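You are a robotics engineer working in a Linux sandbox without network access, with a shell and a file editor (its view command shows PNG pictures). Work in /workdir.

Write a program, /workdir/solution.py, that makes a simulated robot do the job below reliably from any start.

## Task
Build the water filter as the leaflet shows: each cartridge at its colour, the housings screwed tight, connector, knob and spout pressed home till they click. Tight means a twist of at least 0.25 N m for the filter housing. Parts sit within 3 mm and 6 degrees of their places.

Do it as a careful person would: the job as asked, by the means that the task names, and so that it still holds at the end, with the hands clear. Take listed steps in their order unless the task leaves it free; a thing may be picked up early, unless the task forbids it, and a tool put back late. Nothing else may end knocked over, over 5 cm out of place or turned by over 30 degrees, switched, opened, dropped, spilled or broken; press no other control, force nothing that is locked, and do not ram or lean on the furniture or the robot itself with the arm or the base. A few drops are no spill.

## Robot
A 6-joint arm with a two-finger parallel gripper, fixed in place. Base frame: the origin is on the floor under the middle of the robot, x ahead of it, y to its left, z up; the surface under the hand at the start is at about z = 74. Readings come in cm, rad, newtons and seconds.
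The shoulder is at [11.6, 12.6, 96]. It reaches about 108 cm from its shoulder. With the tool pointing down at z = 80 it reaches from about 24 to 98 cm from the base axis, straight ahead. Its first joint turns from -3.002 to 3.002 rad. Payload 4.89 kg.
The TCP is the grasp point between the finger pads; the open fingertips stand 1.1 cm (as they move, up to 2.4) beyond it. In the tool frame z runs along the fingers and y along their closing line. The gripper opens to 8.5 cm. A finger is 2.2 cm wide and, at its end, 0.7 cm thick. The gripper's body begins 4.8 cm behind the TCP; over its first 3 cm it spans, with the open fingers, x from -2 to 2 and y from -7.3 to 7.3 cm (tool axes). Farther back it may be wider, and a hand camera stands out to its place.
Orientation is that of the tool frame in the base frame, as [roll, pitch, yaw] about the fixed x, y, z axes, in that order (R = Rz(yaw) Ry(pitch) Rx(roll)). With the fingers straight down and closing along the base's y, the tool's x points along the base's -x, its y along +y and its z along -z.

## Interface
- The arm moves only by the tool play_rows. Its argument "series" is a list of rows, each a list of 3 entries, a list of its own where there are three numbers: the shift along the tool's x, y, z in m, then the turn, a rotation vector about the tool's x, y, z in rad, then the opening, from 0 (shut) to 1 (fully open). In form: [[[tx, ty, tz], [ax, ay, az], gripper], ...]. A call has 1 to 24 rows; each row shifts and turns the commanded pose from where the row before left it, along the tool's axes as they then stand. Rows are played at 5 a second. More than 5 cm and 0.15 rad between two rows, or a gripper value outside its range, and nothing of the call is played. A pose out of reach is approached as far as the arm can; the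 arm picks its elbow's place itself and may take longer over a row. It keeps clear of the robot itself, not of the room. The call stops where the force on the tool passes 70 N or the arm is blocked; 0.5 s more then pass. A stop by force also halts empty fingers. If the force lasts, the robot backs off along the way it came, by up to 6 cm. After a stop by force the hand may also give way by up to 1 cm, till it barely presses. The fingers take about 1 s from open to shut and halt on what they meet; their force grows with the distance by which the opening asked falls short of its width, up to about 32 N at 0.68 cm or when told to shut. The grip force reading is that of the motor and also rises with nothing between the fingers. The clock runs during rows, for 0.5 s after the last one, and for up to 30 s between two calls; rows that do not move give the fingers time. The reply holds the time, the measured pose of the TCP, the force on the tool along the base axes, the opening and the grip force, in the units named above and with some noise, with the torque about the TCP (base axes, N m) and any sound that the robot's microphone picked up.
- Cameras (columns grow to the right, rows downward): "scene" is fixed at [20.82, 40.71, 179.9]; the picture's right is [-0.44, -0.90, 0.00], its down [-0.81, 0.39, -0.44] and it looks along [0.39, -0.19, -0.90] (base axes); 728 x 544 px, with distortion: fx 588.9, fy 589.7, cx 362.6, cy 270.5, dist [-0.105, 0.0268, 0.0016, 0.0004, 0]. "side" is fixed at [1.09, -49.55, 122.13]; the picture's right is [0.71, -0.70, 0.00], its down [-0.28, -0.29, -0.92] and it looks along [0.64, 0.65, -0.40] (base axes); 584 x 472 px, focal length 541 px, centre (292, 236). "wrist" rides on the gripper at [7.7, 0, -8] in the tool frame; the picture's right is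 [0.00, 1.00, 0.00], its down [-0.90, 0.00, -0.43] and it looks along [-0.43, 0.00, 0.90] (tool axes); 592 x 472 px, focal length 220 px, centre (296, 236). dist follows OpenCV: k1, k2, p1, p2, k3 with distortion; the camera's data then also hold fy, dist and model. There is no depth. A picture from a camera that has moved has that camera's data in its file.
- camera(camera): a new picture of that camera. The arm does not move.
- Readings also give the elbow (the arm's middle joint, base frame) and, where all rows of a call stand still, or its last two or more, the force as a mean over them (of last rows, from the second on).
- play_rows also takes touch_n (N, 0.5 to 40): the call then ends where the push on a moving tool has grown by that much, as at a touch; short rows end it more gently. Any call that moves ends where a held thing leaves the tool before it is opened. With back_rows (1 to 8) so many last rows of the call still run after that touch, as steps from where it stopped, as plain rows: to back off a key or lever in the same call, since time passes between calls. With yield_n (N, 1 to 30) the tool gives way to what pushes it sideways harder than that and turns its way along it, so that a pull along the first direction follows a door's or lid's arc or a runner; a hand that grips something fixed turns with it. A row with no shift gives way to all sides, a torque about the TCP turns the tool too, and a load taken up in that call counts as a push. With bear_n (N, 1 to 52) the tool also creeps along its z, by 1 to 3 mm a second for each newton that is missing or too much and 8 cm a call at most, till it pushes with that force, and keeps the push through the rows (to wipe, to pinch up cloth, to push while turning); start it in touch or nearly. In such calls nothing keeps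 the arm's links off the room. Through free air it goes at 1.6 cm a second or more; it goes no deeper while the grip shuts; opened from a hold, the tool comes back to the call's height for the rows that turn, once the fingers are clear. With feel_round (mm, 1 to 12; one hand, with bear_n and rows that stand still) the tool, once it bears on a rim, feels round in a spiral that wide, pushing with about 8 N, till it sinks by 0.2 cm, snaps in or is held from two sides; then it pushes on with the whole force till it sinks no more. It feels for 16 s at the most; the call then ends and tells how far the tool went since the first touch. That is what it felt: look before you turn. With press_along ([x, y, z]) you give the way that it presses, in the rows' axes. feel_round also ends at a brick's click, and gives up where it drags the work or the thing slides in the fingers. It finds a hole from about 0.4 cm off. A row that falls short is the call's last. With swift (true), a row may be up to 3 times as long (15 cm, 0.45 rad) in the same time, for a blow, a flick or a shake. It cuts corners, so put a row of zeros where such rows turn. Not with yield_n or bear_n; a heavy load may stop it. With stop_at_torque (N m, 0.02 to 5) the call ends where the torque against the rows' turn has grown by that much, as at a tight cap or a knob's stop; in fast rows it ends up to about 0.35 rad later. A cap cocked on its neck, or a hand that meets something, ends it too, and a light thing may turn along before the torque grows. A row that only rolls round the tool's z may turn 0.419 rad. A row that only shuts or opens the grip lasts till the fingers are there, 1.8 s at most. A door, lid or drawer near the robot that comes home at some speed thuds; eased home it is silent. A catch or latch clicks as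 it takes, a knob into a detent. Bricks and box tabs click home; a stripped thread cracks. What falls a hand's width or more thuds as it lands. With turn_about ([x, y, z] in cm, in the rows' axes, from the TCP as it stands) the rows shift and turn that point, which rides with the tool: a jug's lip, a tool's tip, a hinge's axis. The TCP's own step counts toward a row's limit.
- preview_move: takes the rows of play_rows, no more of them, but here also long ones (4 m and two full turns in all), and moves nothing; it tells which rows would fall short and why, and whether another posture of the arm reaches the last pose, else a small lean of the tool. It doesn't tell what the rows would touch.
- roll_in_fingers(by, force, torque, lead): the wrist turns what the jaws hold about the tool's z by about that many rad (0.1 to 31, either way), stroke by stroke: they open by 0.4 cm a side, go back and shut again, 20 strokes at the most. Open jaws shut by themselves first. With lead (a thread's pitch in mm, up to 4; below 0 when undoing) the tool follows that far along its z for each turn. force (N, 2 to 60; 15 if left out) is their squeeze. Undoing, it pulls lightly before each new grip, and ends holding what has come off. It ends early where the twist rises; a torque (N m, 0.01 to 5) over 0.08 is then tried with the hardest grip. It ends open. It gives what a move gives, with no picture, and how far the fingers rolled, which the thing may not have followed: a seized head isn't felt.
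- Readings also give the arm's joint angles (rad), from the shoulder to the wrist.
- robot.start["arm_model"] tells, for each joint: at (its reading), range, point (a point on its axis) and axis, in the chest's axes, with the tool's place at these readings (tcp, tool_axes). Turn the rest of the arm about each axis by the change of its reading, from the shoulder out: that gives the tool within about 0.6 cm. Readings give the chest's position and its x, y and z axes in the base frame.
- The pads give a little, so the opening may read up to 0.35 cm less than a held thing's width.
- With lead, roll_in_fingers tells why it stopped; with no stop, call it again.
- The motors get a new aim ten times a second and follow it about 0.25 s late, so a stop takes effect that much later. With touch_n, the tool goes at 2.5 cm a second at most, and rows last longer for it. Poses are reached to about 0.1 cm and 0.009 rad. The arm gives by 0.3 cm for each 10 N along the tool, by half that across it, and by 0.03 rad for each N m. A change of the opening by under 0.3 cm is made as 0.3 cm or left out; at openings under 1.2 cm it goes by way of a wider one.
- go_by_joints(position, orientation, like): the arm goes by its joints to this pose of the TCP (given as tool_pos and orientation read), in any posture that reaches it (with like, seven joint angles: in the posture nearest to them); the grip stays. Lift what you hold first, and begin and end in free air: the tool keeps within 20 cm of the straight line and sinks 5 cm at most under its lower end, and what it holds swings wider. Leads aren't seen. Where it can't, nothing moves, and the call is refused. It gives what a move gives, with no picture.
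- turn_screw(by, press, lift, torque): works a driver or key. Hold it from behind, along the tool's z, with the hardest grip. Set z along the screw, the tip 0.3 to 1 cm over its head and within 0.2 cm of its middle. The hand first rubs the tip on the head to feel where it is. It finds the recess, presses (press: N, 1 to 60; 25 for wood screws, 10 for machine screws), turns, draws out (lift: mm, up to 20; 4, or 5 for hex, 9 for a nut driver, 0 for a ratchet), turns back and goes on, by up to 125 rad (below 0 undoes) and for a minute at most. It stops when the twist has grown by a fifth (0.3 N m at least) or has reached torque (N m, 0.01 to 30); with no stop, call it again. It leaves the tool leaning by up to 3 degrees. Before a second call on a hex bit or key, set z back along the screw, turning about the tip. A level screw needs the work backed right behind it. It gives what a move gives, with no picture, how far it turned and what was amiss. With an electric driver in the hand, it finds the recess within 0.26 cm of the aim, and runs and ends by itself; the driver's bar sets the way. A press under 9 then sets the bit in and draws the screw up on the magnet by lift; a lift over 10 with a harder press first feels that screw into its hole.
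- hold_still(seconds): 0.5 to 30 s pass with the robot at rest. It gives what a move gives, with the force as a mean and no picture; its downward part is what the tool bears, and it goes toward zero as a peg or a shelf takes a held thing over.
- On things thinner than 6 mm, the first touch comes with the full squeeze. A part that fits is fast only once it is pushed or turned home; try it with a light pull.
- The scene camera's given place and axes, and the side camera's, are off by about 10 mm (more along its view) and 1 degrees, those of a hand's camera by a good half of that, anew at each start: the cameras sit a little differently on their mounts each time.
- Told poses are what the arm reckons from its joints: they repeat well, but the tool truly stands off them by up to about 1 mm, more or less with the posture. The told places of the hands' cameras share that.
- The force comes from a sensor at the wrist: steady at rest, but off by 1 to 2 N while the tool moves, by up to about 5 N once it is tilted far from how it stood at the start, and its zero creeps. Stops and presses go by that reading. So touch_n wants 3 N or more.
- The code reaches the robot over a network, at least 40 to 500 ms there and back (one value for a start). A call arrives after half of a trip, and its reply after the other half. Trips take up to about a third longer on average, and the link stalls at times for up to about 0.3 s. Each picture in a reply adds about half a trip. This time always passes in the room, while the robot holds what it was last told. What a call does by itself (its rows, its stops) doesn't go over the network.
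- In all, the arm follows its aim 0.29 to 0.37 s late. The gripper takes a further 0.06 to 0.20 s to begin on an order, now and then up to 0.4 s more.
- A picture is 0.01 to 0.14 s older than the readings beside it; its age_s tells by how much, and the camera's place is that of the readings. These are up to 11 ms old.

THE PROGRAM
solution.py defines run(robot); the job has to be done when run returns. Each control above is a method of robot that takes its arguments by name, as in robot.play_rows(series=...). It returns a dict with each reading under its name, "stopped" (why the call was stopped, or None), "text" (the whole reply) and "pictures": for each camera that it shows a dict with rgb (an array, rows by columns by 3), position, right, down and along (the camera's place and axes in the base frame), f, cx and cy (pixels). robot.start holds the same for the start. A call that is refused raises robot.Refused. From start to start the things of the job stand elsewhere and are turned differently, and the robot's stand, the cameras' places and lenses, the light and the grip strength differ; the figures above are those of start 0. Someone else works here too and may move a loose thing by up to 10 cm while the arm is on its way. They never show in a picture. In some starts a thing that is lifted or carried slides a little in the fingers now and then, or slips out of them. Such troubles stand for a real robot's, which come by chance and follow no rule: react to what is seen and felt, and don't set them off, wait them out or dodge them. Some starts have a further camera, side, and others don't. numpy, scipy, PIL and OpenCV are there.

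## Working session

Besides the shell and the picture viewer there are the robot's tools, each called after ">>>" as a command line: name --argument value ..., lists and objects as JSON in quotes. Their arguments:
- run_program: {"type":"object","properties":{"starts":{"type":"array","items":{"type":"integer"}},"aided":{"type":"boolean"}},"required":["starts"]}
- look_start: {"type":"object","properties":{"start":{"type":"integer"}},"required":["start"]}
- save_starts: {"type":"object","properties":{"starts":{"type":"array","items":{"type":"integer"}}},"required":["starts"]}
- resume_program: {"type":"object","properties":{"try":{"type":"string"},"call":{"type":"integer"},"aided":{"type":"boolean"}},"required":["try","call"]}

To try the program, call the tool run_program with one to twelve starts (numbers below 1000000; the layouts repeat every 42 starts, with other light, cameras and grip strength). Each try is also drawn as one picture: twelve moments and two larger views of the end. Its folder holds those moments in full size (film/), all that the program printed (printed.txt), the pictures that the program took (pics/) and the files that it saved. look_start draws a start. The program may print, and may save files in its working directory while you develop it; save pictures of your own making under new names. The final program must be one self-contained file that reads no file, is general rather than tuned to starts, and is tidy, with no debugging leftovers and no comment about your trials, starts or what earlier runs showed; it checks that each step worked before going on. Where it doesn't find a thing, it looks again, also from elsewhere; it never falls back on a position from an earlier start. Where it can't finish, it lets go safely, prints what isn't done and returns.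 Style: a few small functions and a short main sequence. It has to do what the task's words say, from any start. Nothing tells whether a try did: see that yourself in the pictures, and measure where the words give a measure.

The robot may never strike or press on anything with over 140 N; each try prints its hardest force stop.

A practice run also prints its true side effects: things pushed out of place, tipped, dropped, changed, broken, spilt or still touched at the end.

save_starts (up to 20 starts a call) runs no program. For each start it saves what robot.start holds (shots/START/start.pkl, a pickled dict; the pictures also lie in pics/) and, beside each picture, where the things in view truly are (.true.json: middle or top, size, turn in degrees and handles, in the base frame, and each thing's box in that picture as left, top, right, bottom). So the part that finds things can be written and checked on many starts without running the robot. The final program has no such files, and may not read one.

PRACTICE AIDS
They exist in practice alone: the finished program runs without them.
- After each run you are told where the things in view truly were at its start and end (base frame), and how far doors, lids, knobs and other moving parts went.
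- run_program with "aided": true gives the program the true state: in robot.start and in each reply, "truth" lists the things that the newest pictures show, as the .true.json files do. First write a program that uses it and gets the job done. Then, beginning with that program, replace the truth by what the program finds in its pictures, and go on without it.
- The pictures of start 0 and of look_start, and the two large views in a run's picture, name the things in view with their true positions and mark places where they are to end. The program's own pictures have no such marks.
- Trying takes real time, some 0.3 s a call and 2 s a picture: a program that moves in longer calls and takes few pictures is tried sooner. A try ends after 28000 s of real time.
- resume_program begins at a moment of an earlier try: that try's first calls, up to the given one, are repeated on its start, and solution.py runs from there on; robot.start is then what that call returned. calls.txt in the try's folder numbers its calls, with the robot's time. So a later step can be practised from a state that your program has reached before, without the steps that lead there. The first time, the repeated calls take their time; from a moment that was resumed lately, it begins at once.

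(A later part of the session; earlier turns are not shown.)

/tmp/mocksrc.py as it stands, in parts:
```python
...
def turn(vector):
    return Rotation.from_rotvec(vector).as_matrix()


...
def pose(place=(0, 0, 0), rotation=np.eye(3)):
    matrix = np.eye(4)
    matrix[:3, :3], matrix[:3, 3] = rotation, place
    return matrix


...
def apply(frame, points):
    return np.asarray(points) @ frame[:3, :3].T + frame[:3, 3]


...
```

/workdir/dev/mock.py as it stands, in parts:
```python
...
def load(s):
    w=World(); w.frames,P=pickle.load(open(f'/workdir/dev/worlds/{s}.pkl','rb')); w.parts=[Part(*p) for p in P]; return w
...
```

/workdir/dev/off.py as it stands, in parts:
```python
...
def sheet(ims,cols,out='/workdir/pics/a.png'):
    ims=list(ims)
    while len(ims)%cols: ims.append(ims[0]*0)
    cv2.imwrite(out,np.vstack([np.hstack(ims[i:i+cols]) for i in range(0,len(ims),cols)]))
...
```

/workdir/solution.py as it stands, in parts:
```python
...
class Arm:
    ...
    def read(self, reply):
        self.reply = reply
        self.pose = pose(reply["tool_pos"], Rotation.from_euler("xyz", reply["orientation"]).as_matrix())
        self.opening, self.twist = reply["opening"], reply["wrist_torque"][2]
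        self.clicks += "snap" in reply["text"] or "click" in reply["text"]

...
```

View /workdir/pics/a.png

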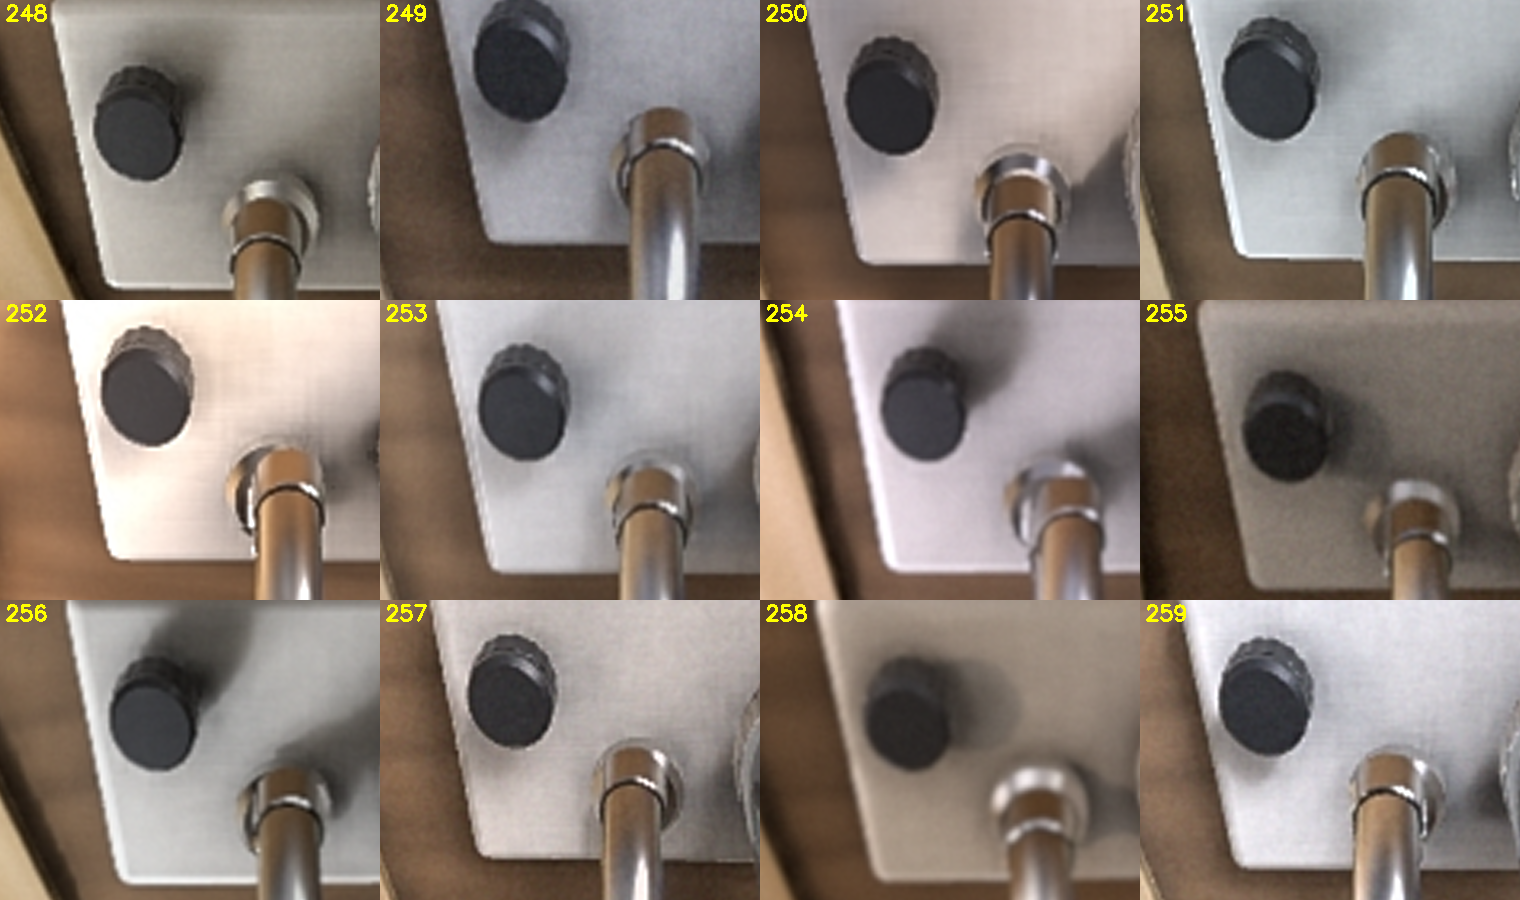

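```bash
cd /workdir/dev; cat > m107.py <<'E'
import glob,json,sys,os,numpy as np
# a search for a lost part is four pictures in a row from 30 cm; an audit is two from 36 cm
for d in sorted(glob.glob(f'/workdir/runs/{sys.argv[1]}_start*')):
    T={int(l.split()[0]):float(l.split()[1]) for l in open(d+'/calls.txt') if l[0].isdigit()}
    cams=[T[k] for k,l in zip(T,[l for l in open(d+'/calls.txt') if l[0].isdigit()]) if 'camera' in l]
    P=np.array([json.load(open(f))['position'] for f in sorted(glob.glob(d+'/pics/*_wrist.json'),key=lambda f:int(os.path.basename(f).split('_')[0]))])
    P=P[-len(cams):]; z=P[:,2]-74; out=[]; k=14
    while k<len(z)-3:
        if np.all(np.abs(z[k:k+4]-30)<0.9) and np.linalg.norm(P[k+1]-P[k+2])>14: out.append(f'search@{cams[k]:.0f}'); k+=4
        elif np.all(np.abs(z[k:k+2]-36)<0.9): out.append(f'audit@{cams[k]:.0f}'); k+=2
        else: k+=1
    print(d[-12:],*out)
E
python3 m107.py 028; python3 m107.py 030
```

```text
028_start236
028_start237 audit@431
028_start238
028_start239
028_start240
028_start241 audit@480
028_start242 audit@455 audit@492 search@962
028_start243
028_start244 audit@526
028_start245 audit@453 search@518 audit@528 search@554 audit@564
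028_start246
028_start247 audit@416
030_start248 search@493 audit@503 audit@549 search@1145 audit@1184
030_start249 audit@135 search@477 audit@526
030_start250 search@383 audit@396 audit@574 audit@1082
030_start251 audit@759
030_start252 audit@470
030_start253 audit@487 audit@922
030_start254 search@398 audit@441
030_start255 audit@428
030_start256 audit@517
030_start257
030_start258 search@276 search@420 audit@446 audit@603 audit@1103 search@1151 audit@1221 audit@1450 audit@1467
030_start259 search@418 audit@463 search@870
```

>>> run_program --starts '[260,261,262,263,264,265,266,267,268,269,270,271]'

```text
start 260: the program ran to its end; ended at 974 s after 506 calls; force stops 0; side effects: none; picture: runs/031_start260/film.png
truly, at the start (base frame, cm): filter base middle [64.8, 20.4, 76.6], turned -93.0 degrees; housing seal middle [58.0, 58.5, 75.9], turned -90.0 degrees; sediment cartridge middle [73.3, 52.1, 79.2], turned 77.0 degrees; end cap middle [74.5, 58.4, 75.6], turned -173.0 degrees; housing seal middle [58.0, 51.5, 75.9], turned -90.0 degrees; carbon cartridge middle [77.2, 45.7, 79.2], turned -78.0 degrees; end cap middle [66.0, 51.5, 75.6], turned -90.0 degrees; housing seal middle [58.0, 44.5, 75.9], turned -90.0 degrees; mineral cartridge middle [65.1, 65.3, 78.2], turned 47.0 degrees; end cap middle [66.9, 72.6, 74.6], turned 51.0 degrees; spout collar middle [47.8, 11.3, 74.6], turned -46.0 degrees; filter housing middle [74.0, -6.7, 79.9], turned -90.0 degrees; filter housing middle [74.0, -14.5, 79.9], turned -90.0 degrees; filter housing middle [82.6, -17.7, 76.7], turned 68.0 degrees; hose connector middle [49.6, -11.6, 74.9], turned -78.0 degrees; filter spout middle [61.3, -22.5, 82.9], turned -90.0 degrees
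truly, at the end (base frame, cm): filter base middle [64.7, 20.4, 76.6], turned -93.0 degrees; housing seal middle [64.3, 14.6, 77.0], turned -122.0 degrees; sediment cartridge middle [65.4, 31.6, 81.0], turned 58.0 degrees; end cap middle [65.0, 23.0, 85.0], turned -131.0 degrees; housing seal middle [64.9, 23.1, 77.0], turned -125.0 degrees; carbon cartridge middle [64.9, 23.0, 81.0], turned -96.0 degrees; end cap middle [65.5, 31.6, 85.0], turned -108.0 degrees; housing seal middle [65.4, 31.5, 77.0], turned -107.0 degrees; mineral cartridge middle [64.4, 14.6, 81.0], turned -3.0 degrees; end cap middle [64.4, 14.6, 85.0], turned 152.0 degrees; spout collar middle [65.7, 8.3, 77.4], turned -4.0 degrees; filter housing middle [65.4, 31.5, 82.1], turned -59.0 degrees; filter housing middle [64.9, 23.0, 82.1], turned -55.0 degrees; filter housing middle [64.4, 14.6, 82.1], turned 155.0 degrees; hose connector middle [65.7, 36.9, 78.8], turned 143.0 degrees; filter spout middle [62.9, 8.5, 84.8], turned -94.0 degrees
The filter is built.

start 261: the program ran to its end; ended at 1164 s after 529 calls; force stops 0; side effects: none; picture: runs/031_start261/film.png
truly, at the start (base frame, cm): filter base middle [66.7, 20.3, 76.6], turned -97.0 degrees; housing seal middle [61.1, 61.1, 75.9], turned -94.0 degrees; sediment cartridge middle [79.6, 58.4, 79.2], turned 170.0 degrees; end cap middle [40.2, 40.5, 74.6], turned 137.0 degrees; housing seal middle [60.7, 54.1, 75.9], turned -94.0 degrees; carbon cartridge middle [83.2, 49.3, 78.2], turned -137.0 degrees; end cap middle [68.7, 53.6, 75.6], turned -94.0 degrees; housing seal middle [60.2, 47.1, 75.9], turned -94.0 degrees; mineral cartridge middle [67.8, 68.4, 78.2], turned 173.0 degrees; end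 cap middle [51.7, 21.6, 74.6], turned -175.0 degrees; spout collar middle [44.7, -22.4, 74.6], turned -39.0 degrees; filter housing middle [80.5, -7.0, 77.3], turned 0.0 degrees; filter housing middle [74.0, -14.5, 79.9], turned -90.0 degrees; filter housing middle [82.5, -22.1, 77.2], turned -14.0 degrees; hose connector middle [59.8, -1.2, 74.9], turned 102.0 degrees; filter spout middle [61.3, -22.5, 82.9], turned -90.0 degrees
truly, at the end (base frame, cm): filter base middle [66.7, 20.4, 76.6], turned -97.0 degrees; housing seal middle [66.0, 14.7, 77.0], turned -131.0 degrees; sediment cartridge middle [68.0, 31.5, 81.0], turned -42.0 degrees; end cap middle [67.0, 23.1, 85.0], turned 115.0 degrees; housing seal middle [67.0, 23.1, 77.0], turned -132.0 degrees; carbon cartridge middle [67.0, 23.1, 81.0], turned -159.0 degrees; end cap middle [65.9, 14.6, 85.0], turned -115.0 degrees; housing seal middle [68.0, 31.5, 77.0], turned -131.0 degrees; mineral cartridge middle [65.9, 14.6, 81.0], turned 119.0 degrees; end cap middle [68.0, 31.5, 85.0], turned -167.0 degrees; spout collar middle [66.8, 8.2, 77.4], turned 74.0 degrees; filter housing middle [67.0, 23.1, 82.1], turned 5.0 degrees; filter housing middle [68.0, 31.5, 82.1], turned -44.0 degrees; filter housing middle [66.0, 14.6, 82.1], turned 101.0 degrees; hose connector middle [68.7, 36.9, 78.8], turned 124.0 degrees; filter spout middle [64.0, 8.6, 84.8], turned -97.0 degrees
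The filter is built.

start 262: the program ran to its end; ended at 1074 s after 556 calls; force stops 0; side effects: none; picture: runs/031_start262/film.png
truly, at the start (base frame, cm): filter base middle [59.0, 24.0, 76.6], turned -90.0 degrees; housing seal middle [53.0, 63.5, 75.9], turned -90.0 degrees; sediment cartridge middle [70.1, 59.7, 79.2], turned 18.0 degrees; end cap middle [69.6, 37.4, 74.6], turned -12.0 degrees; housing seal middle [53.0, 56.5, 75.9], turned -90.0 degrees; carbon cartridge middle [68.4, 47.9, 79.2], turned 29.0 degrees; end cap middle [61.0, 56.5, 75.6], turned -90.0 degrees; housing seal middle [53.0, 49.5, 75.9], turned -90.0 degrees; mineral cartridge middle [65.0, 69.1, 78.2], turned 104.0 degrees; end cap middle [82.9, 66.6, 74.6], turned -40.0 degrees; spout collar middle [48.6, -8.6, 75.4], turned -144.0 degrees; filter housing middle [67.2, -0.2, 77.7], turned -7.0 degrees; filter housing middle [72.3, -8.8, 77.7], turned 0.0 degrees; filter housing middle [69.0, -17.3, 79.9], turned -90.0 degrees; hose connector middle [46.9, -0.5, 74.9], turned -81.0 degrees; filter spout middle [56.3, -17.5, 82.9], turned -90.0 degrees
truly, at the end (base frame, cm): filter base middle [58.9, 23.9, 76.6], turned -90.0 degrees; housing seal middle [58.9, 18.2, 77.0], turned -135.0 degrees; sediment cartridge middle [58.9, 35.1, 81.0], turned 3.0 degrees; end cap middle [58.9, 35.0, 85.0], turned -42.0 degrees; housing seal middle [58.9, 26.7, 77.0], turned -119.0 degrees; carbon cartridge middle [59.0, 26.7, 81.0], turned 14.0 degrees; end cap middle [59.0, 26.7, 85.0], turned -90.0 degrees; housing seal middle [58.9, 35.1, 77.0], turned -105.0 degrees; mineral cartridge middle [59.0, 18.1, 81.0], turned 60.0 degrees; end cap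 middle [59.0, 18.1, 85.0], turned 110.0 degrees; spout collar middle [60.5, 12.0, 77.4], turned -76.0 degrees; filter housing middle [58.9, 26.6, 82.1], turned 144.0 degrees; filter housing middle [59.0, 18.1, 82.1], turned 129.0 degrees; filter housing middle [58.9, 35.1, 82.1], turned -22.0 degrees; hose connector middle [58.9, 40.5, 78.8], turned -180.0 degrees; filter spout middle [57.8, 11.9, 84.8], turned -90.0 degrees
The filter is built.

start 263: the program ran to its end; ended at 1078 s after 549 calls; force stops 0; side effects: none; picture: runs/031_start263/film.png
truly, at the start (base frame, cm): filter base middle [66.0, 13.0, 76.6], turned -84.0 degrees; housing seal middle [58.0, 53.5, 75.9], turned -90.0 degrees; sediment cartridge middle [74.0, 46.5, 79.2], turned -90.0 degrees; end cap middle [79.1, 55.6, 75.2], turned 76.0 degrees; housing seal middle [58.0, 46.5, 75.9], turned -90.0 degrees; carbon cartridge middle [72.8, 37.3, 79.2], turned 114.0 degrees; end cap middle [66.0, 46.5, 75.6], turned -90.0 degrees; housing seal middle [58.0, 39.5, 75.9], turned -90.0 degrees; mineral cartridge middle [63.7, 60.2, 78.2], turned -42.0 degrees; end cap middle [84.4, 46.7, 74.6], turned 74.0 degrees; spout collar middle [53.1, 0.0, 74.6], turned -25.0 degrees; filter housing middle [73.1, -12.4, 77.7], turned 178.0 degrees; filter housing middle [74.0, -19.5, 79.9], turned -90.0 degrees; filter housing middle [79.4, -27.4, 77.5], turned 0.0 degrees; hose connector middle [50.6, -16.0, 74.9], turned 102.0 degrees; filter spout middle [61.3, -27.5, 82.9], turned -90.0 degrees
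truly, at the end (base frame, cm): filter base middle [66.1, 13.0, 76.6], turned -85.0 degrees; housing seal middle [66.6, 7.4, 77.0], turned -130.0 degrees; sediment cartridge middle [65.1, 24.2, 81.0], turned -114.0 degrees; end cap middle [66.5, 7.2, 85.0], turned 15.0 degrees; housing seal middle [65.9, 15.7, 77.0], turned -110.0 degrees; carbon cartridge middle [65.8, 15.7, 81.0], turned 104.0 degrees; end cap middle [65.1, 24.2, 85.0], turned -115.0 degrees; housing seal middle [65.0, 24.2, 77.0], turned -114.0 degrees; mineral cartridge middle [66.5, 7.2, 81.0], turned -75.0 degrees; end cap middle [65.7, 15.7, 85.0], turned 77.0 degrees; spout collar middle [68.7, 1.3, 77.4], turned 70.0 degrees; filter housing middle [65.8, 15.7, 82.1], turned 1.0 degrees; filter housing middle [65.1, 24.2, 82.1], turned -65.0 degrees; filter housing middle [66.6, 7.3, 82.1], turned 104.0 degrees; hose connector middle [64.6, 29.6, 78.8], turned 167.0 degrees; filter spout middle [65.9, 1.0, 84.8], turned -85.0 degrees
The filter is built.

start 264: the program ran to its end; ended at 1001 s after 467 calls; force stops 0; side effects: none; picture: runs/031_start264/film.png
truly, at the start (base frame, cm): filter base middle [60.5, 14.5, 76.6], turned -91.0 degrees; housing seal middle [53.0, 53.5, 75.9], turned -90.0 degrees; sediment cartridge middle [67.1, 46.8, 79.2], turned 36.0 degrees; end cap middle [70.8, 66.0, 74.6], turned 60.0 degrees; housing seal middle [53.0, 46.5, 75.9], turned -90.0 degrees; carbon cartridge middle [62.7, 38.7, 79.2], turned -12.0 degrees; end cap middle [61.0, 46.5, 75.6], turned -90.0 degrees; housing seal middle [53.0, 39.5, 75.9], turned -90.0 degrees; mineral cartridge middle [61.3, 59.5, 78.2], turned -45.0 degrees; end cap middle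 [48.9, 5.0, 74.6], turned 0.0 degrees; spout collar middle [36.0, -8.1, 74.6], turned 118.0 degrees; filter housing middle [69.0, -11.7, 79.9], turned -90.0 degrees; filter housing middle [69.0, -19.5, 79.9], turned -90.0 degrees; filter housing middle [69.0, -27.3, 79.9], turned -90.0 degrees; hose connector middle [52.6, -8.3, 75.9], turned -117.0 degrees; filter spout middle [56.3, -27.5, 82.9], turned -90.0 degrees
truly, at the end (base frame, cm): filter base middle [60.5, 14.5, 76.6], turned -91.0 degrees; housing seal middle [60.4, 8.7, 77.0], turned -123.0 degrees; sediment cartridge middle [60.8, 25.6, 81.0], turned 20.0 degrees; end cap middle [60.4, 8.6, 85.0], turned 28.0 degrees; housing seal middle [60.6, 17.1, 77.0], turned -121.0 degrees; carbon cartridge middle [60.6, 17.1, 81.0], turned -43.0 degrees; end cap middle [60.6, 17.1, 85.0], turned -121.0 degrees; housing seal middle [60.8, 25.6, 77.0], turned -106.0 degrees; mineral cartridge middle [60.4, 8.7, 81.0], turned -91.0 degrees; end cap middle [60.7, 25.6, 85.0], turned 13.0 degrees; spout collar middle [61.9, 2.5, 77.4], turned 117.0 degrees; filter housing middle [60.8, 25.7, 82.1], turned -55.0 degrees; filter housing middle [60.6, 17.2, 82.1], turned -69.0 degrees; filter housing middle [60.4, 8.7, 82.1], turned -53.0 degrees; hose connector middle [60.9, 31.1, 78.8], turned 11.0 degrees; filter spout middle [59.1, 2.5, 84.8], turned -91.0 degrees
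The filter is built.

start 265: the program ran to its end; ended at 1346 s after 562 calls; force stops 0; side effects: none; picture: runs/031_start265/film.png
truly, at the start (base frame, cm): filter base middle [58.9, 23.5, 76.6], turned -89.0 degrees; housing seal middle [53.0, 63.5, 75.9], turned -90.0 degrees; sediment cartridge middle [68.3, 60.5, 79.2], turned 84.0 degrees; end cap middle [68.2, 44.2, 75.1], turned 11.0 degrees; housing seal middle [53.0, 56.5, 75.9], turned -90.0 degrees; carbon cartridge middle [65.8, 50.9, 79.2], turned 103.0 degrees; end cap middle [61.0, 56.5, 75.6], turned -90.0 degrees; housing seal middle [53.0, 49.5, 75.9], turned -90.0 degrees; mineral cartridge middle [70.8, 73.8, 75.8], turned -2.0 degrees; end cap middle [32.6, 47.4, 74.6], turned -128.0 degrees; spout collar middle [47.6, 24.9, 74.6], turned 14.0 degrees; filter housing middle [68.5, -3.8, 77.7], turned -84.0 degrees; filter housing middle [77.9, -7.9, 76.7], turned 110.0 degrees; filter housing middle [65.7, -14.2, 77.7], turned 4.0 degrees; hose connector middle [49.1, -2.8, 75.9], turned 116.0 degrees; filter spout middle [56.3, -17.5, 82.9], turned -90.0 degrees
truly, at the end (base frame, cm): filter base middle [58.9, 23.5, 76.6], turned -89.0 degrees; housing seal middle [48.1, 25.2, 74.2], turned -121.0 degrees; sediment cartridge middle [68.3, 60.5, 79.2], turned 84.0 degrees; end cap middle [68.2, 44.2, 75.1], turned 11.0 degrees; housing seal middle [58.8, 26.3, 77.0], turned -118.0 degrees; carbon cartridge middle [65.8, 50.9, 79.2], turned 103.0 degrees; end cap middle [61.0, 56.5, 75.6], turned -90.0 degrees; housing seal middle [58.7, 34.7, 77.0], turned -104.0 degrees; mineral cartridge middle [70.8, 73.8, 75.8], turned -2.0 degrees; end cap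 middle [32.6, 47.4, 74.6], turned -128.0 degrees; spout collar middle [47.6, 24.9, 74.6], turned 14.0 degrees; filter housing middle [68.5, -3.8, 77.7], turned -84.0 degrees; filter housing middle [77.9, -7.9, 76.7], turned 110.0 degrees; filter housing middle [65.7, -14.2, 77.7], turned 4.0 degrees; hose connector middle [49.1, -2.8, 75.9], turned 116.0 degrees; filter spout middle [56.3, -17.5, 82.9], turned -90.0 degrees
Stopped because the seal was not found.
Not done: seal, sediment cartridge, carbon cartridge, mineral cartridge, cap, cap, cap, housing, housing, housing, knob, connector, collar, spout.

start 266: the program ran to its end; ended at 1194 s after 625 calls; force stops 0; side effects: none; picture: runs/031_start266/film.png
truly, at the start (base frame, cm): filter base middle [58.0, 19.3, 76.6], turned -94.0 degrees; housing seal middle [53.0, 58.5, 75.9], turned -90.0 degrees; sediment cartridge middle [69.0, 52.9, 79.2], turned 105.0 degrees; end cap middle [43.6, 34.8, 74.6], turned -162.0 degrees; housing seal middle [53.0, 51.5, 75.9], turned -90.0 degrees; carbon cartridge middle [72.4, 46.1, 79.2], turned 115.0 degrees; end cap middle [61.0, 51.5, 75.6], turned -90.0 degrees; housing seal middle [53.0, 44.5, 75.9], turned -90.0 degrees; mineral cartridge middle [77.7, 55.1, 78.2], turned -12.0 degrees; end cap middle [36.3, 51.9, 74.6], turned 6.0 degrees; spout collar middle [45.8, 1.4, 74.6], turned 127.0 degrees; filter housing middle [67.4, -7.4, 77.7], turned -5.0 degrees; filter housing middle [69.0, -14.5, 79.9], turned -90.0 degrees; filter housing middle [79.1, -19.3, 76.7], turned 81.0 degrees; hose connector middle [49.3, -4.8, 75.9], turned 91.0 degrees; filter spout middle [56.3, -22.5, 82.9], turned -90.0 degrees
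truly, at the end (base frame, cm): filter base middle [58.0, 19.4, 76.6], turned -94.0 degrees; housing seal middle [57.5, 13.5, 77.0], turned -139.0 degrees; sediment cartridge middle [58.7, 30.5, 81.0], turned 102.0 degrees; end cap middle [58.7, 30.5, 85.0], turned 179.0 degrees; housing seal middle [58.2, 22.1, 77.0], turned -106.0 degrees; carbon cartridge middle [58.2, 22.0, 81.0], turned 102.0 degrees; end cap middle [57.6, 13.6, 85.0], turned -124.0 degrees; housing seal middle [58.8, 30.5, 77.0], turned -107.0 degrees; mineral cartridge middle [57.6, 13.6, 81.0], turned -46.0 degrees; end cap middle [58.1, 22.0, 85.0], turned -28.0 degrees; spout collar middle [58.7, 7.3, 77.4], turned -138.0 degrees; filter housing middle [58.1, 22.0, 82.1], turned 132.0 degrees; filter housing middle [58.7, 30.5, 82.1], turned -58.0 degrees; filter housing middle [57.6, 13.6, 82.1], turned 120.0 degrees; hose connector middle [59.1, 35.9, 78.8], turned 171.0 degrees; filter spout middle [56.0, 7.5, 84.8], turned -94.0 degrees
The filter is built.

start 267: the program ran to its end; ended at 1088 s after 540 calls; force stops 0; side effects: none; picture: runs/031_start267/film.png
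truly, at the start (base frame, cm): filter base middle [63.4, 13.3, 76.6], turned -78.0 degrees; housing seal middle [58.0, 53.5, 75.9], turned -90.0 degrees; sediment cartridge middle [77.8, 41.2, 79.2], turned 43.0 degrees; end cap middle [39.6, 43.5, 74.6], turned 171.0 degrees; housing seal middle [58.0, 46.5, 75.9], turned -90.0 degrees; carbon cartridge middle [67.8, 38.6, 79.2], turned -126.0 degrees; end cap middle [66.0, 46.5, 75.6], turned -90.0 degrees; housing seal middle [58.0, 39.5, 75.9], turned -90.0 degrees; mineral cartridge middle [81.5, 63.5, 75.8], turned 152.0 degrees; end cap middle [56.5, 62.1, 74.6], turned 8.0 degrees; spout collar middle [87.6, -17.7, 74.6], turned -156.0 degrees; filter housing middle [74.0, -11.7, 79.9], turned -90.0 degrees; filter housing middle [74.0, -19.5, 79.9], turned -90.0 degrees; filter housing middle [74.0, -27.3, 79.9], turned -90.0 degrees; hose connector middle [51.1, -12.6, 74.9], turned -31.0 degrees; filter spout middle [61.3, -27.5, 82.9], turned -90.0 degrees
truly, at the end (base frame, cm): filter base middle [63.4, 13.2, 76.6], turned -78.0 degrees; housing seal middle [64.6, 7.6, 77.0], turned -121.0 degrees; sediment cartridge middle [61.1, 24.1, 81.0], turned 38.0 degrees; end cap middle [61.2, 24.1, 85.0], turned 154.0 degrees; housing seal middle [63.0, 15.8, 77.0], turned -120.0 degrees; carbon cartridge middle [62.9, 15.8, 81.0], turned -144.0 degrees; end cap middle [62.9, 15.8, 85.0], turned -108.0 degrees; housing seal middle [61.1, 24.2, 77.0], turned -108.0 degrees; mineral cartridge middle [64.6, 7.5, 81.0], turned 148.0 degrees; end cap middle [64.6, 7.5, 85.0], turned -25.0 degrees; spout collar middle [67.5, 1.8, 77.4], turned -55.0 degrees; filter housing middle [61.1, 24.2, 82.1], turned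 -55.0 degrees; filter housing middle [62.9, 15.8, 82.1], turned -54.0 degrees; filter housing middle [64.7, 7.5, 82.1], turned -54.0 degrees; hose connector middle [60.0, 29.4, 78.8], turned -172.0 degrees; filter spout middle [64.8, 1.2, 84.8], turned -78.0 degrees
The filter is built.

start 268: the program ran to its end; ended at 1339 s after 615 calls; force stops 0; side effects: none; picture: runs/031_start268/film.png
truly, at the start (base frame, cm): filter base middle [56.3, 19.9, 76.6], turned -96.0 degrees; housing seal middle [53.0, 58.5, 75.9], turned -90.0 degrees; sediment cartridge middle [78.4, 48.1, 75.8], turned 92.0 degrees; end cap middle [59.7, 68.1, 74.6], turned 93.0 degrees; housing seal middle [53.0, 51.5, 75.9], turned -90.0 degrees; carbon cartridge middle [63.2, 45.6, 79.2], turned -168.0 degrees; end cap middle [61.0, 51.5, 75.6], turned -90.0 degrees; housing seal middle [53.0, 44.5, 75.9], turned -90.0 degrees; mineral cartridge middle [75.3, 57.6, 78.2], turned 28.0 degrees; end cap middle [68.0, 20.3, 74.6], turned -100.0 degrees; spout collar middle [78.0, -11.8, 74.6], turned 40.0 degrees; filter housing middle [69.0, -6.7, 79.9], turned -90.0 degrees; filter housing middle [69.0, -14.5, 79.9], turned -90.0 degrees; filter housing middle [77.1, -24.1, 77.3], turned 0.0 degrees; hose connector middle [55.6, -2.0, 75.1], turned 74.0 degrees; filter spout middle [56.3, -22.5, 82.9], turned -90.0 degrees
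truly, at the end (base frame, cm): filter base middle [56.2, 19.9, 76.6], turned -96.0 degrees; housing seal middle [55.6, 14.2, 77.0], turned -143.0 degrees; sediment cartridge middle [57.3, 31.1, 81.0], turned -74.0 degrees; end cap middle [55.6, 14.1, 85.0], turned 43.0 degrees; housing seal middle [56.4, 22.6, 77.0], turned -124.0 degrees; carbon cartridge middle [56.5, 22.6, 81.0], turned 171.0 degrees; end cap middle [56.5, 22.6, 85.0], turned -110.0 degrees; housing seal middle [57.3, 31.1, 77.0], turned -125.0 degrees; mineral cartridge middle [55.6, 14.1, 81.0], turned -7.0 degrees; end cap middle [57.3, 31.0, 85.0], turned -146.0 degrees; spout collar middle [56.6, 7.8, 77.4], turned 126.0 degrees; filter housing middle [55.6, 14.1, 82.1], turned -73.0 degrees; filter housing middle [57.3, 31.0, 82.1], turned -42.0 degrees; filter housing middle [56.5, 22.6, 82.1], turned -170.0 degrees; hose connector middle [57.9, 36.4, 78.8], turned 153.0 degrees; filter spout middle [53.8, 8.1, 84.8], turned -95.0 degrees
The filter is built.

start 269: the program ran to its end; ended at 1260 s after 616 calls; force stops 0; side effects: none; picture: runs/031_start269/film.png
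truly, at the start (base frame, cm): filter base middle [57.1, 10.3, 76.6], turned -92.0 degrees; housing seal middle [53.0, 48.5, 75.9], turned -90.0 degrees; sediment cartridge middle [79.3, 38.8, 75.9], turned 83.0 degrees; end cap middle [81.7, 47.2, 74.6], turned 2.0 degrees; housing seal middle [53.0, 41.5, 75.9], turned -90.0 degrees; carbon cartridge middle [71.1, 36.3, 79.2], turned 8.0 degrees; end cap middle [61.0, 41.5, 75.6], turned -90.0 degrees; housing seal middle [53.0, 34.5, 75.9], turned -90.0 degrees; mineral cartridge middle [60.8, 49.5, 79.2], turned -14.0 degrees; end cap middle [67.8, 9.2, 74.6], turned 44.0 degrees; spout collar middle [53.9, -26.6, 75.6], turned -54.0 degrees; filter housing middle [77.8, -22.6, 76.7], turned -89.0 degrees; filter housing middle [69.0, -24.5, 79.9], turned -90.0 degrees; filter housing middle [71.6, -32.2, 77.7], turned -71.0 degrees; hose connector middle [56.0, -16.0, 75.9], turned 52.0 degrees; filter spout middle [56.3, -32.5, 82.9], turned -90.0 degrees
truly, at the end (base frame, cm): filter base middle [57.0, 10.3, 76.6], turned -92.0 degrees; housing seal middle [56.8, 4.6, 77.0], turned -138.0 degrees; sediment cartridge middle [57.5, 21.5, 81.0], turned -17.0 degrees; end cap middle [56.8, 4.5, 85.0], turned -44.0 degrees; housing seal middle [57.2, 13.0, 77.0], turned -120.0 degrees; carbon cartridge middle [57.2, 13.0, 81.0], turned -9.0 degrees; end cap middle [57.2, 13.0, 85.0], turned -123.0 degrees; housing seal middle [57.5, 21.4, 77.0], turned -95.0 degrees; mineral cartridge middle [56.8, 4.5, 81.0], turned -61.0 degrees; end cap middle [57.4, 21.4, 85.0], turned 129.0 degrees; spout collar middle [58.2, -1.8, 77.4], turned 48.0 degrees; filter housing middle [56.8, 4.5, 82.1], turned 90.0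 degrees; filter housing middle [57.5, 21.5, 82.1], turned -59.0 degrees; filter housing middle [57.2, 13.0, 82.1], turned 131.0 degrees; hose connector middle [57.7, 26.9, 78.8], turned 84.0 degrees; filter spout middle [55.4, -1.7, 84.8], turned -92.0 degrees
The filter is built.

start 270: the program ran to its end; ended at 1059 s after 571 calls; force stops 0; side effects: none; picture: runs/031_start270/film.png
truly, at the start (base frame, cm): filter base middle [70.9, 18.5, 76.6], turned -85.0 degrees; housing seal middle [63.0, 58.5, 75.9], turned -90.0 degrees; sediment cartridge middle [87.8, 51.4, 78.2], turned 89.0 degrees; end cap middle [53.0, 48.7, 74.6], turned 174.0 degrees; housing seal middle [63.0, 51.5, 75.9], turned -90.0 degrees; carbon cartridge middle [89.9, 44.1, 75.8], turned -93.0 degrees; end cap middle [71.0, 51.5, 75.6], turned -90.0 degrees; housing seal middle [63.0, 44.5, 75.9], turned -90.0 degrees; mineral cartridge middle [78.3, 61.8, 79.2], turned -177.0 degrees; end cap middle [59.8, 12.4, 74.6], turned -13.0 degrees; spout collar middle [54.6, 4.7, 74.6], turned 14.0 degrees; filter housing middle [90.4, -10.5, 76.8], turned -7.0 degrees; filter housing middle [91.9, -21.1, 76.8], turned -39.0 degrees; filter housing middle [79.0, -22.3, 79.9], turned -90.0 degrees; hose connector middle [61.6, -9.8, 75.9], turned 32.0 degrees; filter spout middle [66.3, -22.5, 82.9], turned -90.0 degrees
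truly, at the end (base frame, cm): filter base middle [70.8, 18.5, 76.6], turned -85.0 degrees; housing seal middle [71.4, 12.8, 77.0], turned -130.0 degrees; sediment cartridge middle [69.9, 29.6, 81.0], turned 80.0 degrees; end cap middle [70.6, 21.1, 85.0], turned 150.0 degrees; housing seal middle [70.7, 21.1, 77.0], turned -114.0 degrees; carbon cartridge middle [70.7, 21.1, 81.0], turned -93.0 degrees; end cap middle [71.4, 12.7, 85.0], turned -115.0 degrees; housing seal middle [69.8, 29.6, 77.0], turned -101.0 degrees; mineral cartridge middle [71.4, 12.7, 81.0], turned 153.0 degrees; end cap middle [69.9, 29.7, 85.0], turned 38.0 degrees; spout collar middle [73.5, 6.7, 77.4], turned 109.0 degrees; filter housing middle [70.6, 21.2, 82.1], turned -88.0 degrees; filter housing middle [71.4, 12.7, 82.1], turned -103.0 degrees; filter housing middle [69.9, 29.6, 82.1], turned -46.0 degrees; hose connector middle [69.4, 35.0, 78.8], turned -172.0 degrees; filter spout middle [70.7, 6.4, 84.8], turned -85.0 degrees
The filter is built.

start 271: the program ran to its end; ended at 1391 s after 580 calls; force stops 0; side effects: none; picture: runs/031_start271/film.png
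truly, at the start (base frame, cm): filter base middle [62.1, 15.2, 76.6], turned -94.0 degrees; housing seal middle [58.0, 53.5, 75.9], turned -90.0 degrees; sediment cartridge middle [84.1, 48.0, 75.9], turned -90.0 degrees; end cap middle [61.6, 65.7, 74.6], turned 144.0 degrees; housing seal middle [58.0, 46.5, 75.9], turned -90.0 degrees; carbon cartridge middle [76.0, 38.9, 79.2], turned -74.0 degrees; end cap middle [66.0, 46.5, 75.6], turned -90.0 degrees; housing seal middle [58.0, 39.5, 75.9], turned -90.0 degrees; mineral cartridge middle [76.7, 60.7, 78.2], turned 55.0 degrees; end cap middle [48.2, 51.7, 74.6], turned 64.0 degrees; spout collar middle [71.9, -0.6, 74.6], turned -163.0 degrees; filter housing middle [74.0, -11.7, 79.9], turned -90.0 degrees; filter housing middle [71.2, -21.5, 77.7], turned -40.0 degrees; filter housing middle [83.4, -28.2, 76.7], turned -157.0 degrees; hose connector middle [47.4, -16.4, 74.9], turned -154.0 degrees; filter spout middle [61.3, -27.5, 82.9], turned -90.0 degrees
truly, at the end (base frame, cm): filter base middle [62.1, 15.2, 76.6], turned -94.0 degrees; housing seal middle [61.7, 9.4, 77.0], turned -123.0 degrees; sediment cartridge middle [62.9, 26.3, 81.0], turned -41.0 degrees; end cap middle [61.7, 9.3, 85.0], turned 93.0 degrees; housing seal middle [62.3, 17.8, 77.0], turned -122.0 degrees; carbon cartridge middle [62.3, 17.8, 81.0], turned -78.0 degrees; end cap middle [62.4, 17.8, 85.0], turned -109.0 degrees; housing seal middle [62.8, 26.3, 77.0], turned -108.0 degrees; mineral cartridge middle [61.6, 9.4, 81.0], turned 24.0 degrees; end cap middle [62.9, 26.3, 85.0], turned 54.0 degrees; spout collar middle [62.9, 3.0, 77.4], turned -77.0 degrees; filter housing middle [62.8, 26.3, 82.1], turned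 -70.0 degrees; filter housing middle [62.3, 17.8, 82.1], turned 148.0 degrees; filter housing middle [61.7, 9.4, 82.1], turned 94.0 degrees; hose connector middle [63.2, 31.7, 78.8], turned 47.0 degrees; filter spout middle [60.1, 3.3, 84.8], turned -94.0 degrees
The filter is built.
```

```bash
cd /workdir/dev; python3 m107.py 031 | cut -c1-150; cat > m108.py <<'E'
from off import *
import json
def pics(s): return sorted(glob.glob(f'../runs/031_start{s}/pics/*_wrist.png'),key=lambda f:int(os.path.basename(f).split('_')[0]))
def cut(f,P,k,label):
    d=json.load(open(f[:-3]+'json')); im=cv2.imread(f); q=P-d['position']
    fo=d.get('f') or d.get('fx'); u=np.array([q@d['right'],q@d['down']])/(q@d['along'])*fo+[d['cx'],d['cy']]
    c=cv2.warpAffine(im,np.array([[k,0,190-k*u[0]],[0,k,150-k*u[1]]]),(380,300),flags=cv2.INTER_CUBIC)
    cv2.putText(c,label,(5,20),0,.7,(0,255,255),2); return c
B={260:(64.7,20.4,-93),261:(66.7,20.4,-97),262:(58.9,23.9,-90),263:(66.1,13,-85),264:(60.5,14.5,-91),266:(58,19.4,-94),267:(63.4,13.2,-78),268:(56.2,19.9,-96),269:(57,10.3,-92),270:(70.8,18.5,-85),271:(62.1,15.2,-94)}
ims=[cut(pics(s)[-1],apply(pose([x,y,74],turn(np.radians(a)*Z)),[14.5,-.5,4]),3.2,str(s)) for s,(x,y,a) in B.items()]
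F=pics(265); P=np.array([47.8,25,74.5]); T={int(l.split()[0]):float(l.split()[1]) for l in open('../runs/031_start265/calls.txt') if l[0].isdigit() and 'camera' in l}
tt=list(T.values()); F=F[-len(tt):]
print([(k,round(t)) for k,t in enumerate(tt[:40])])
near=[k for k,f in enumerate(F) if np.linalg.norm(np.array(json.load(open(f[:-3]+'json'))['position'])[:2]-P[:2])<16]
print(near[:20])
for k in [k for k in near if k>=26][:4]+[near[-1]]: ims.append(cut(F[k],P,3.0,f'265 t={tt[k]:.0f}'))
sheet(ims,4)
E
python3 m108.py
```

```text
031_start260 audit@407
031_start261 audit@483
031_start262 search@90 audit@99 audit@441
031_start263
031_start264
031_start265 search@219 audit@250 search@288 search@315 search@343 search@406 search@435 search@531 search@557 search@581 search@640 search@667 search
031_start266 search@203 audit@212 audit@447 search@477 audit@487 search@652 audit@661
031_start267 search@136 audit@146 audit@568 audit@924
031_start268 search@312 search@478 audit@588 search@740
031_start269 audit@486 search@700 audit@736
031_start270
031_start271 search@254 audit@651
[(0, 4), (1, 8), (2, 12), (3, 16), (4, 20), (5, 23), (6, 26), (7, 28), (8, 30), (9, 33), (10, 35), (11, 37), (12, 41), (13, 43), (14, 76), (15, 78), (16, 81), (17, 94), (18, 97), (19, 106), (20, 110), (21, 113), (22, 116), (23, 130), (24, 132), (25, 143), (26, 145), (27, 148), (28, 153), (29, 155), (30, 168), (31, 170), (32, 183), (33, 185), (34, 188), (35, 192), (36, 195), (37, 199), (38, 219), (39, 221)]
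[0, 1, 2, 3, 8, 13, 17, 18, 19, 23, 24, 25, 26, 27, 28, 29, 30, 31, 32, 33]
```

View /workdir/pics/a.png

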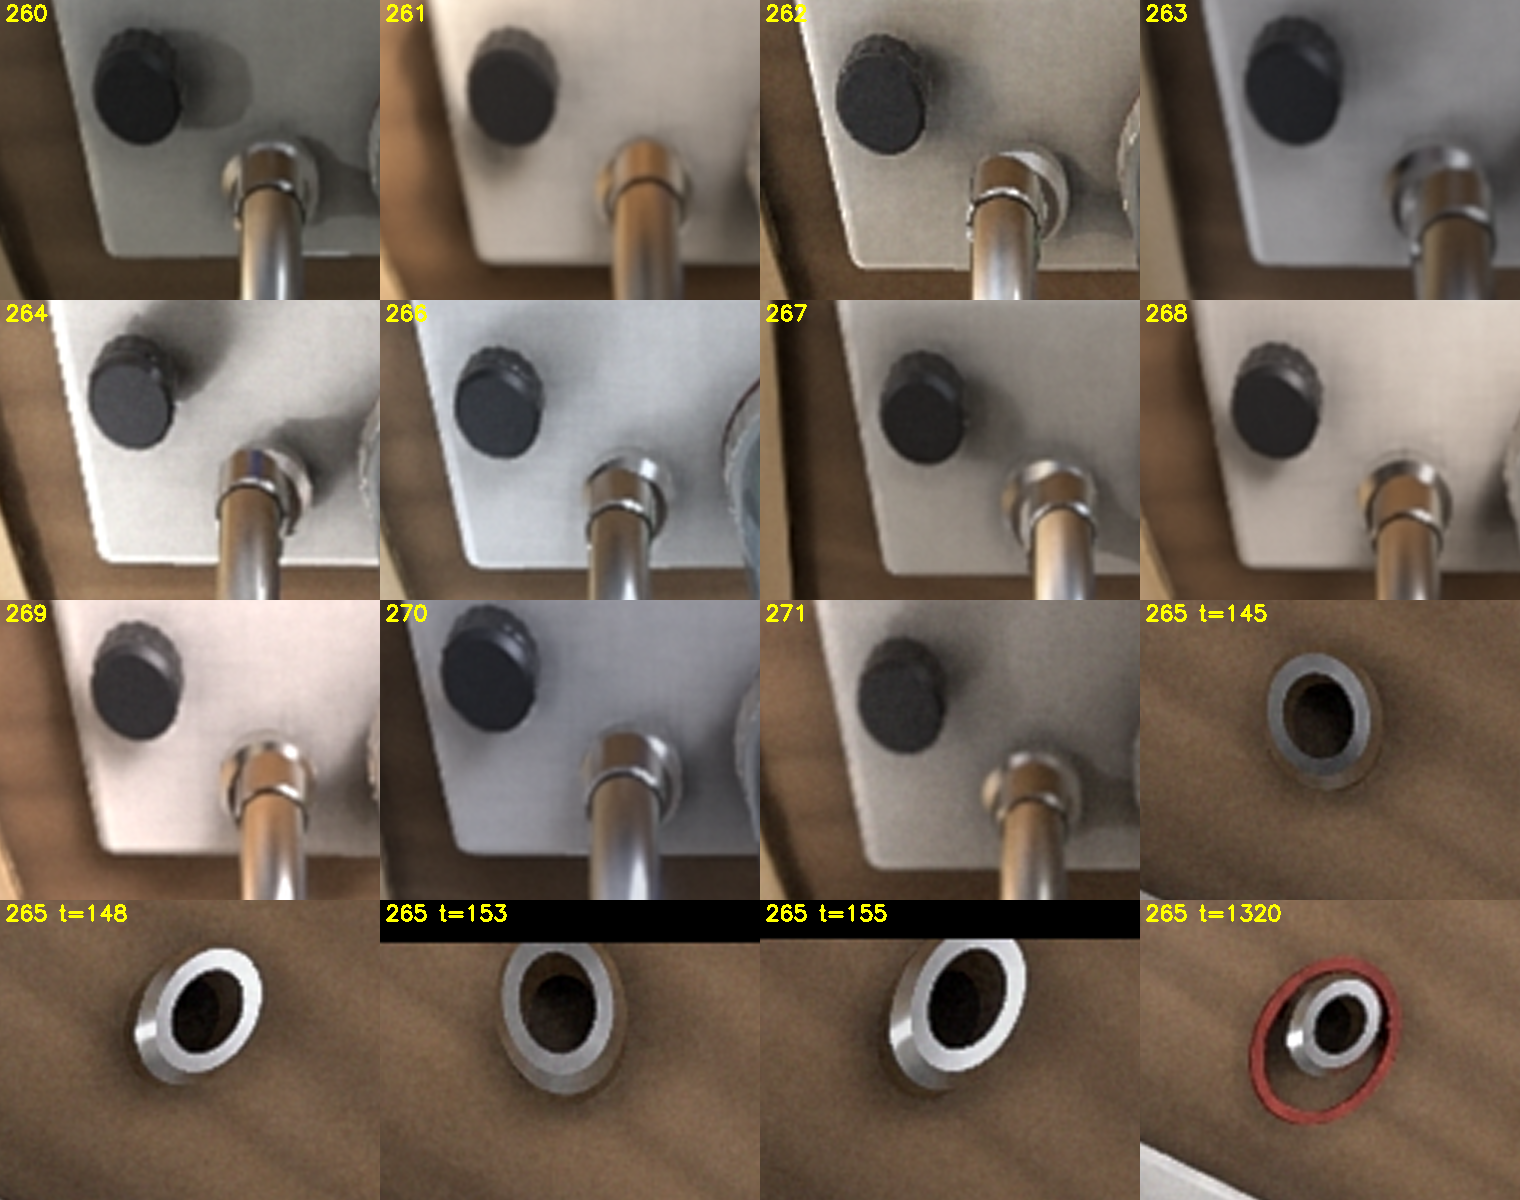

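```bash
cd /workdir; cmp solution.py runs/031_start271/solution.py && cmp solution.py runs/030_start248/solution.py && echo "solution.py is the file of the last 24 tries"; python3 -c "import ast;ast.parse(open('solution.py').read())"; tail -14 solution.py
```

```text
solution.py is the file of the last 24 tries
    if job.surveys:
        job.travel(rest_pose(job.world))


def run(robot):
    job = Job(robot)
    for stage in ((take_stock, build), (withdraw,)):
        try:
            for work in stage:
                work(job)
        except Exception as reason:
            print(f"Stopped because {reason}.")
    left = open_steps(job)
    print(f"Not done: {', '.join(step.name for step in left)}." if left else "The filter is built.")
```

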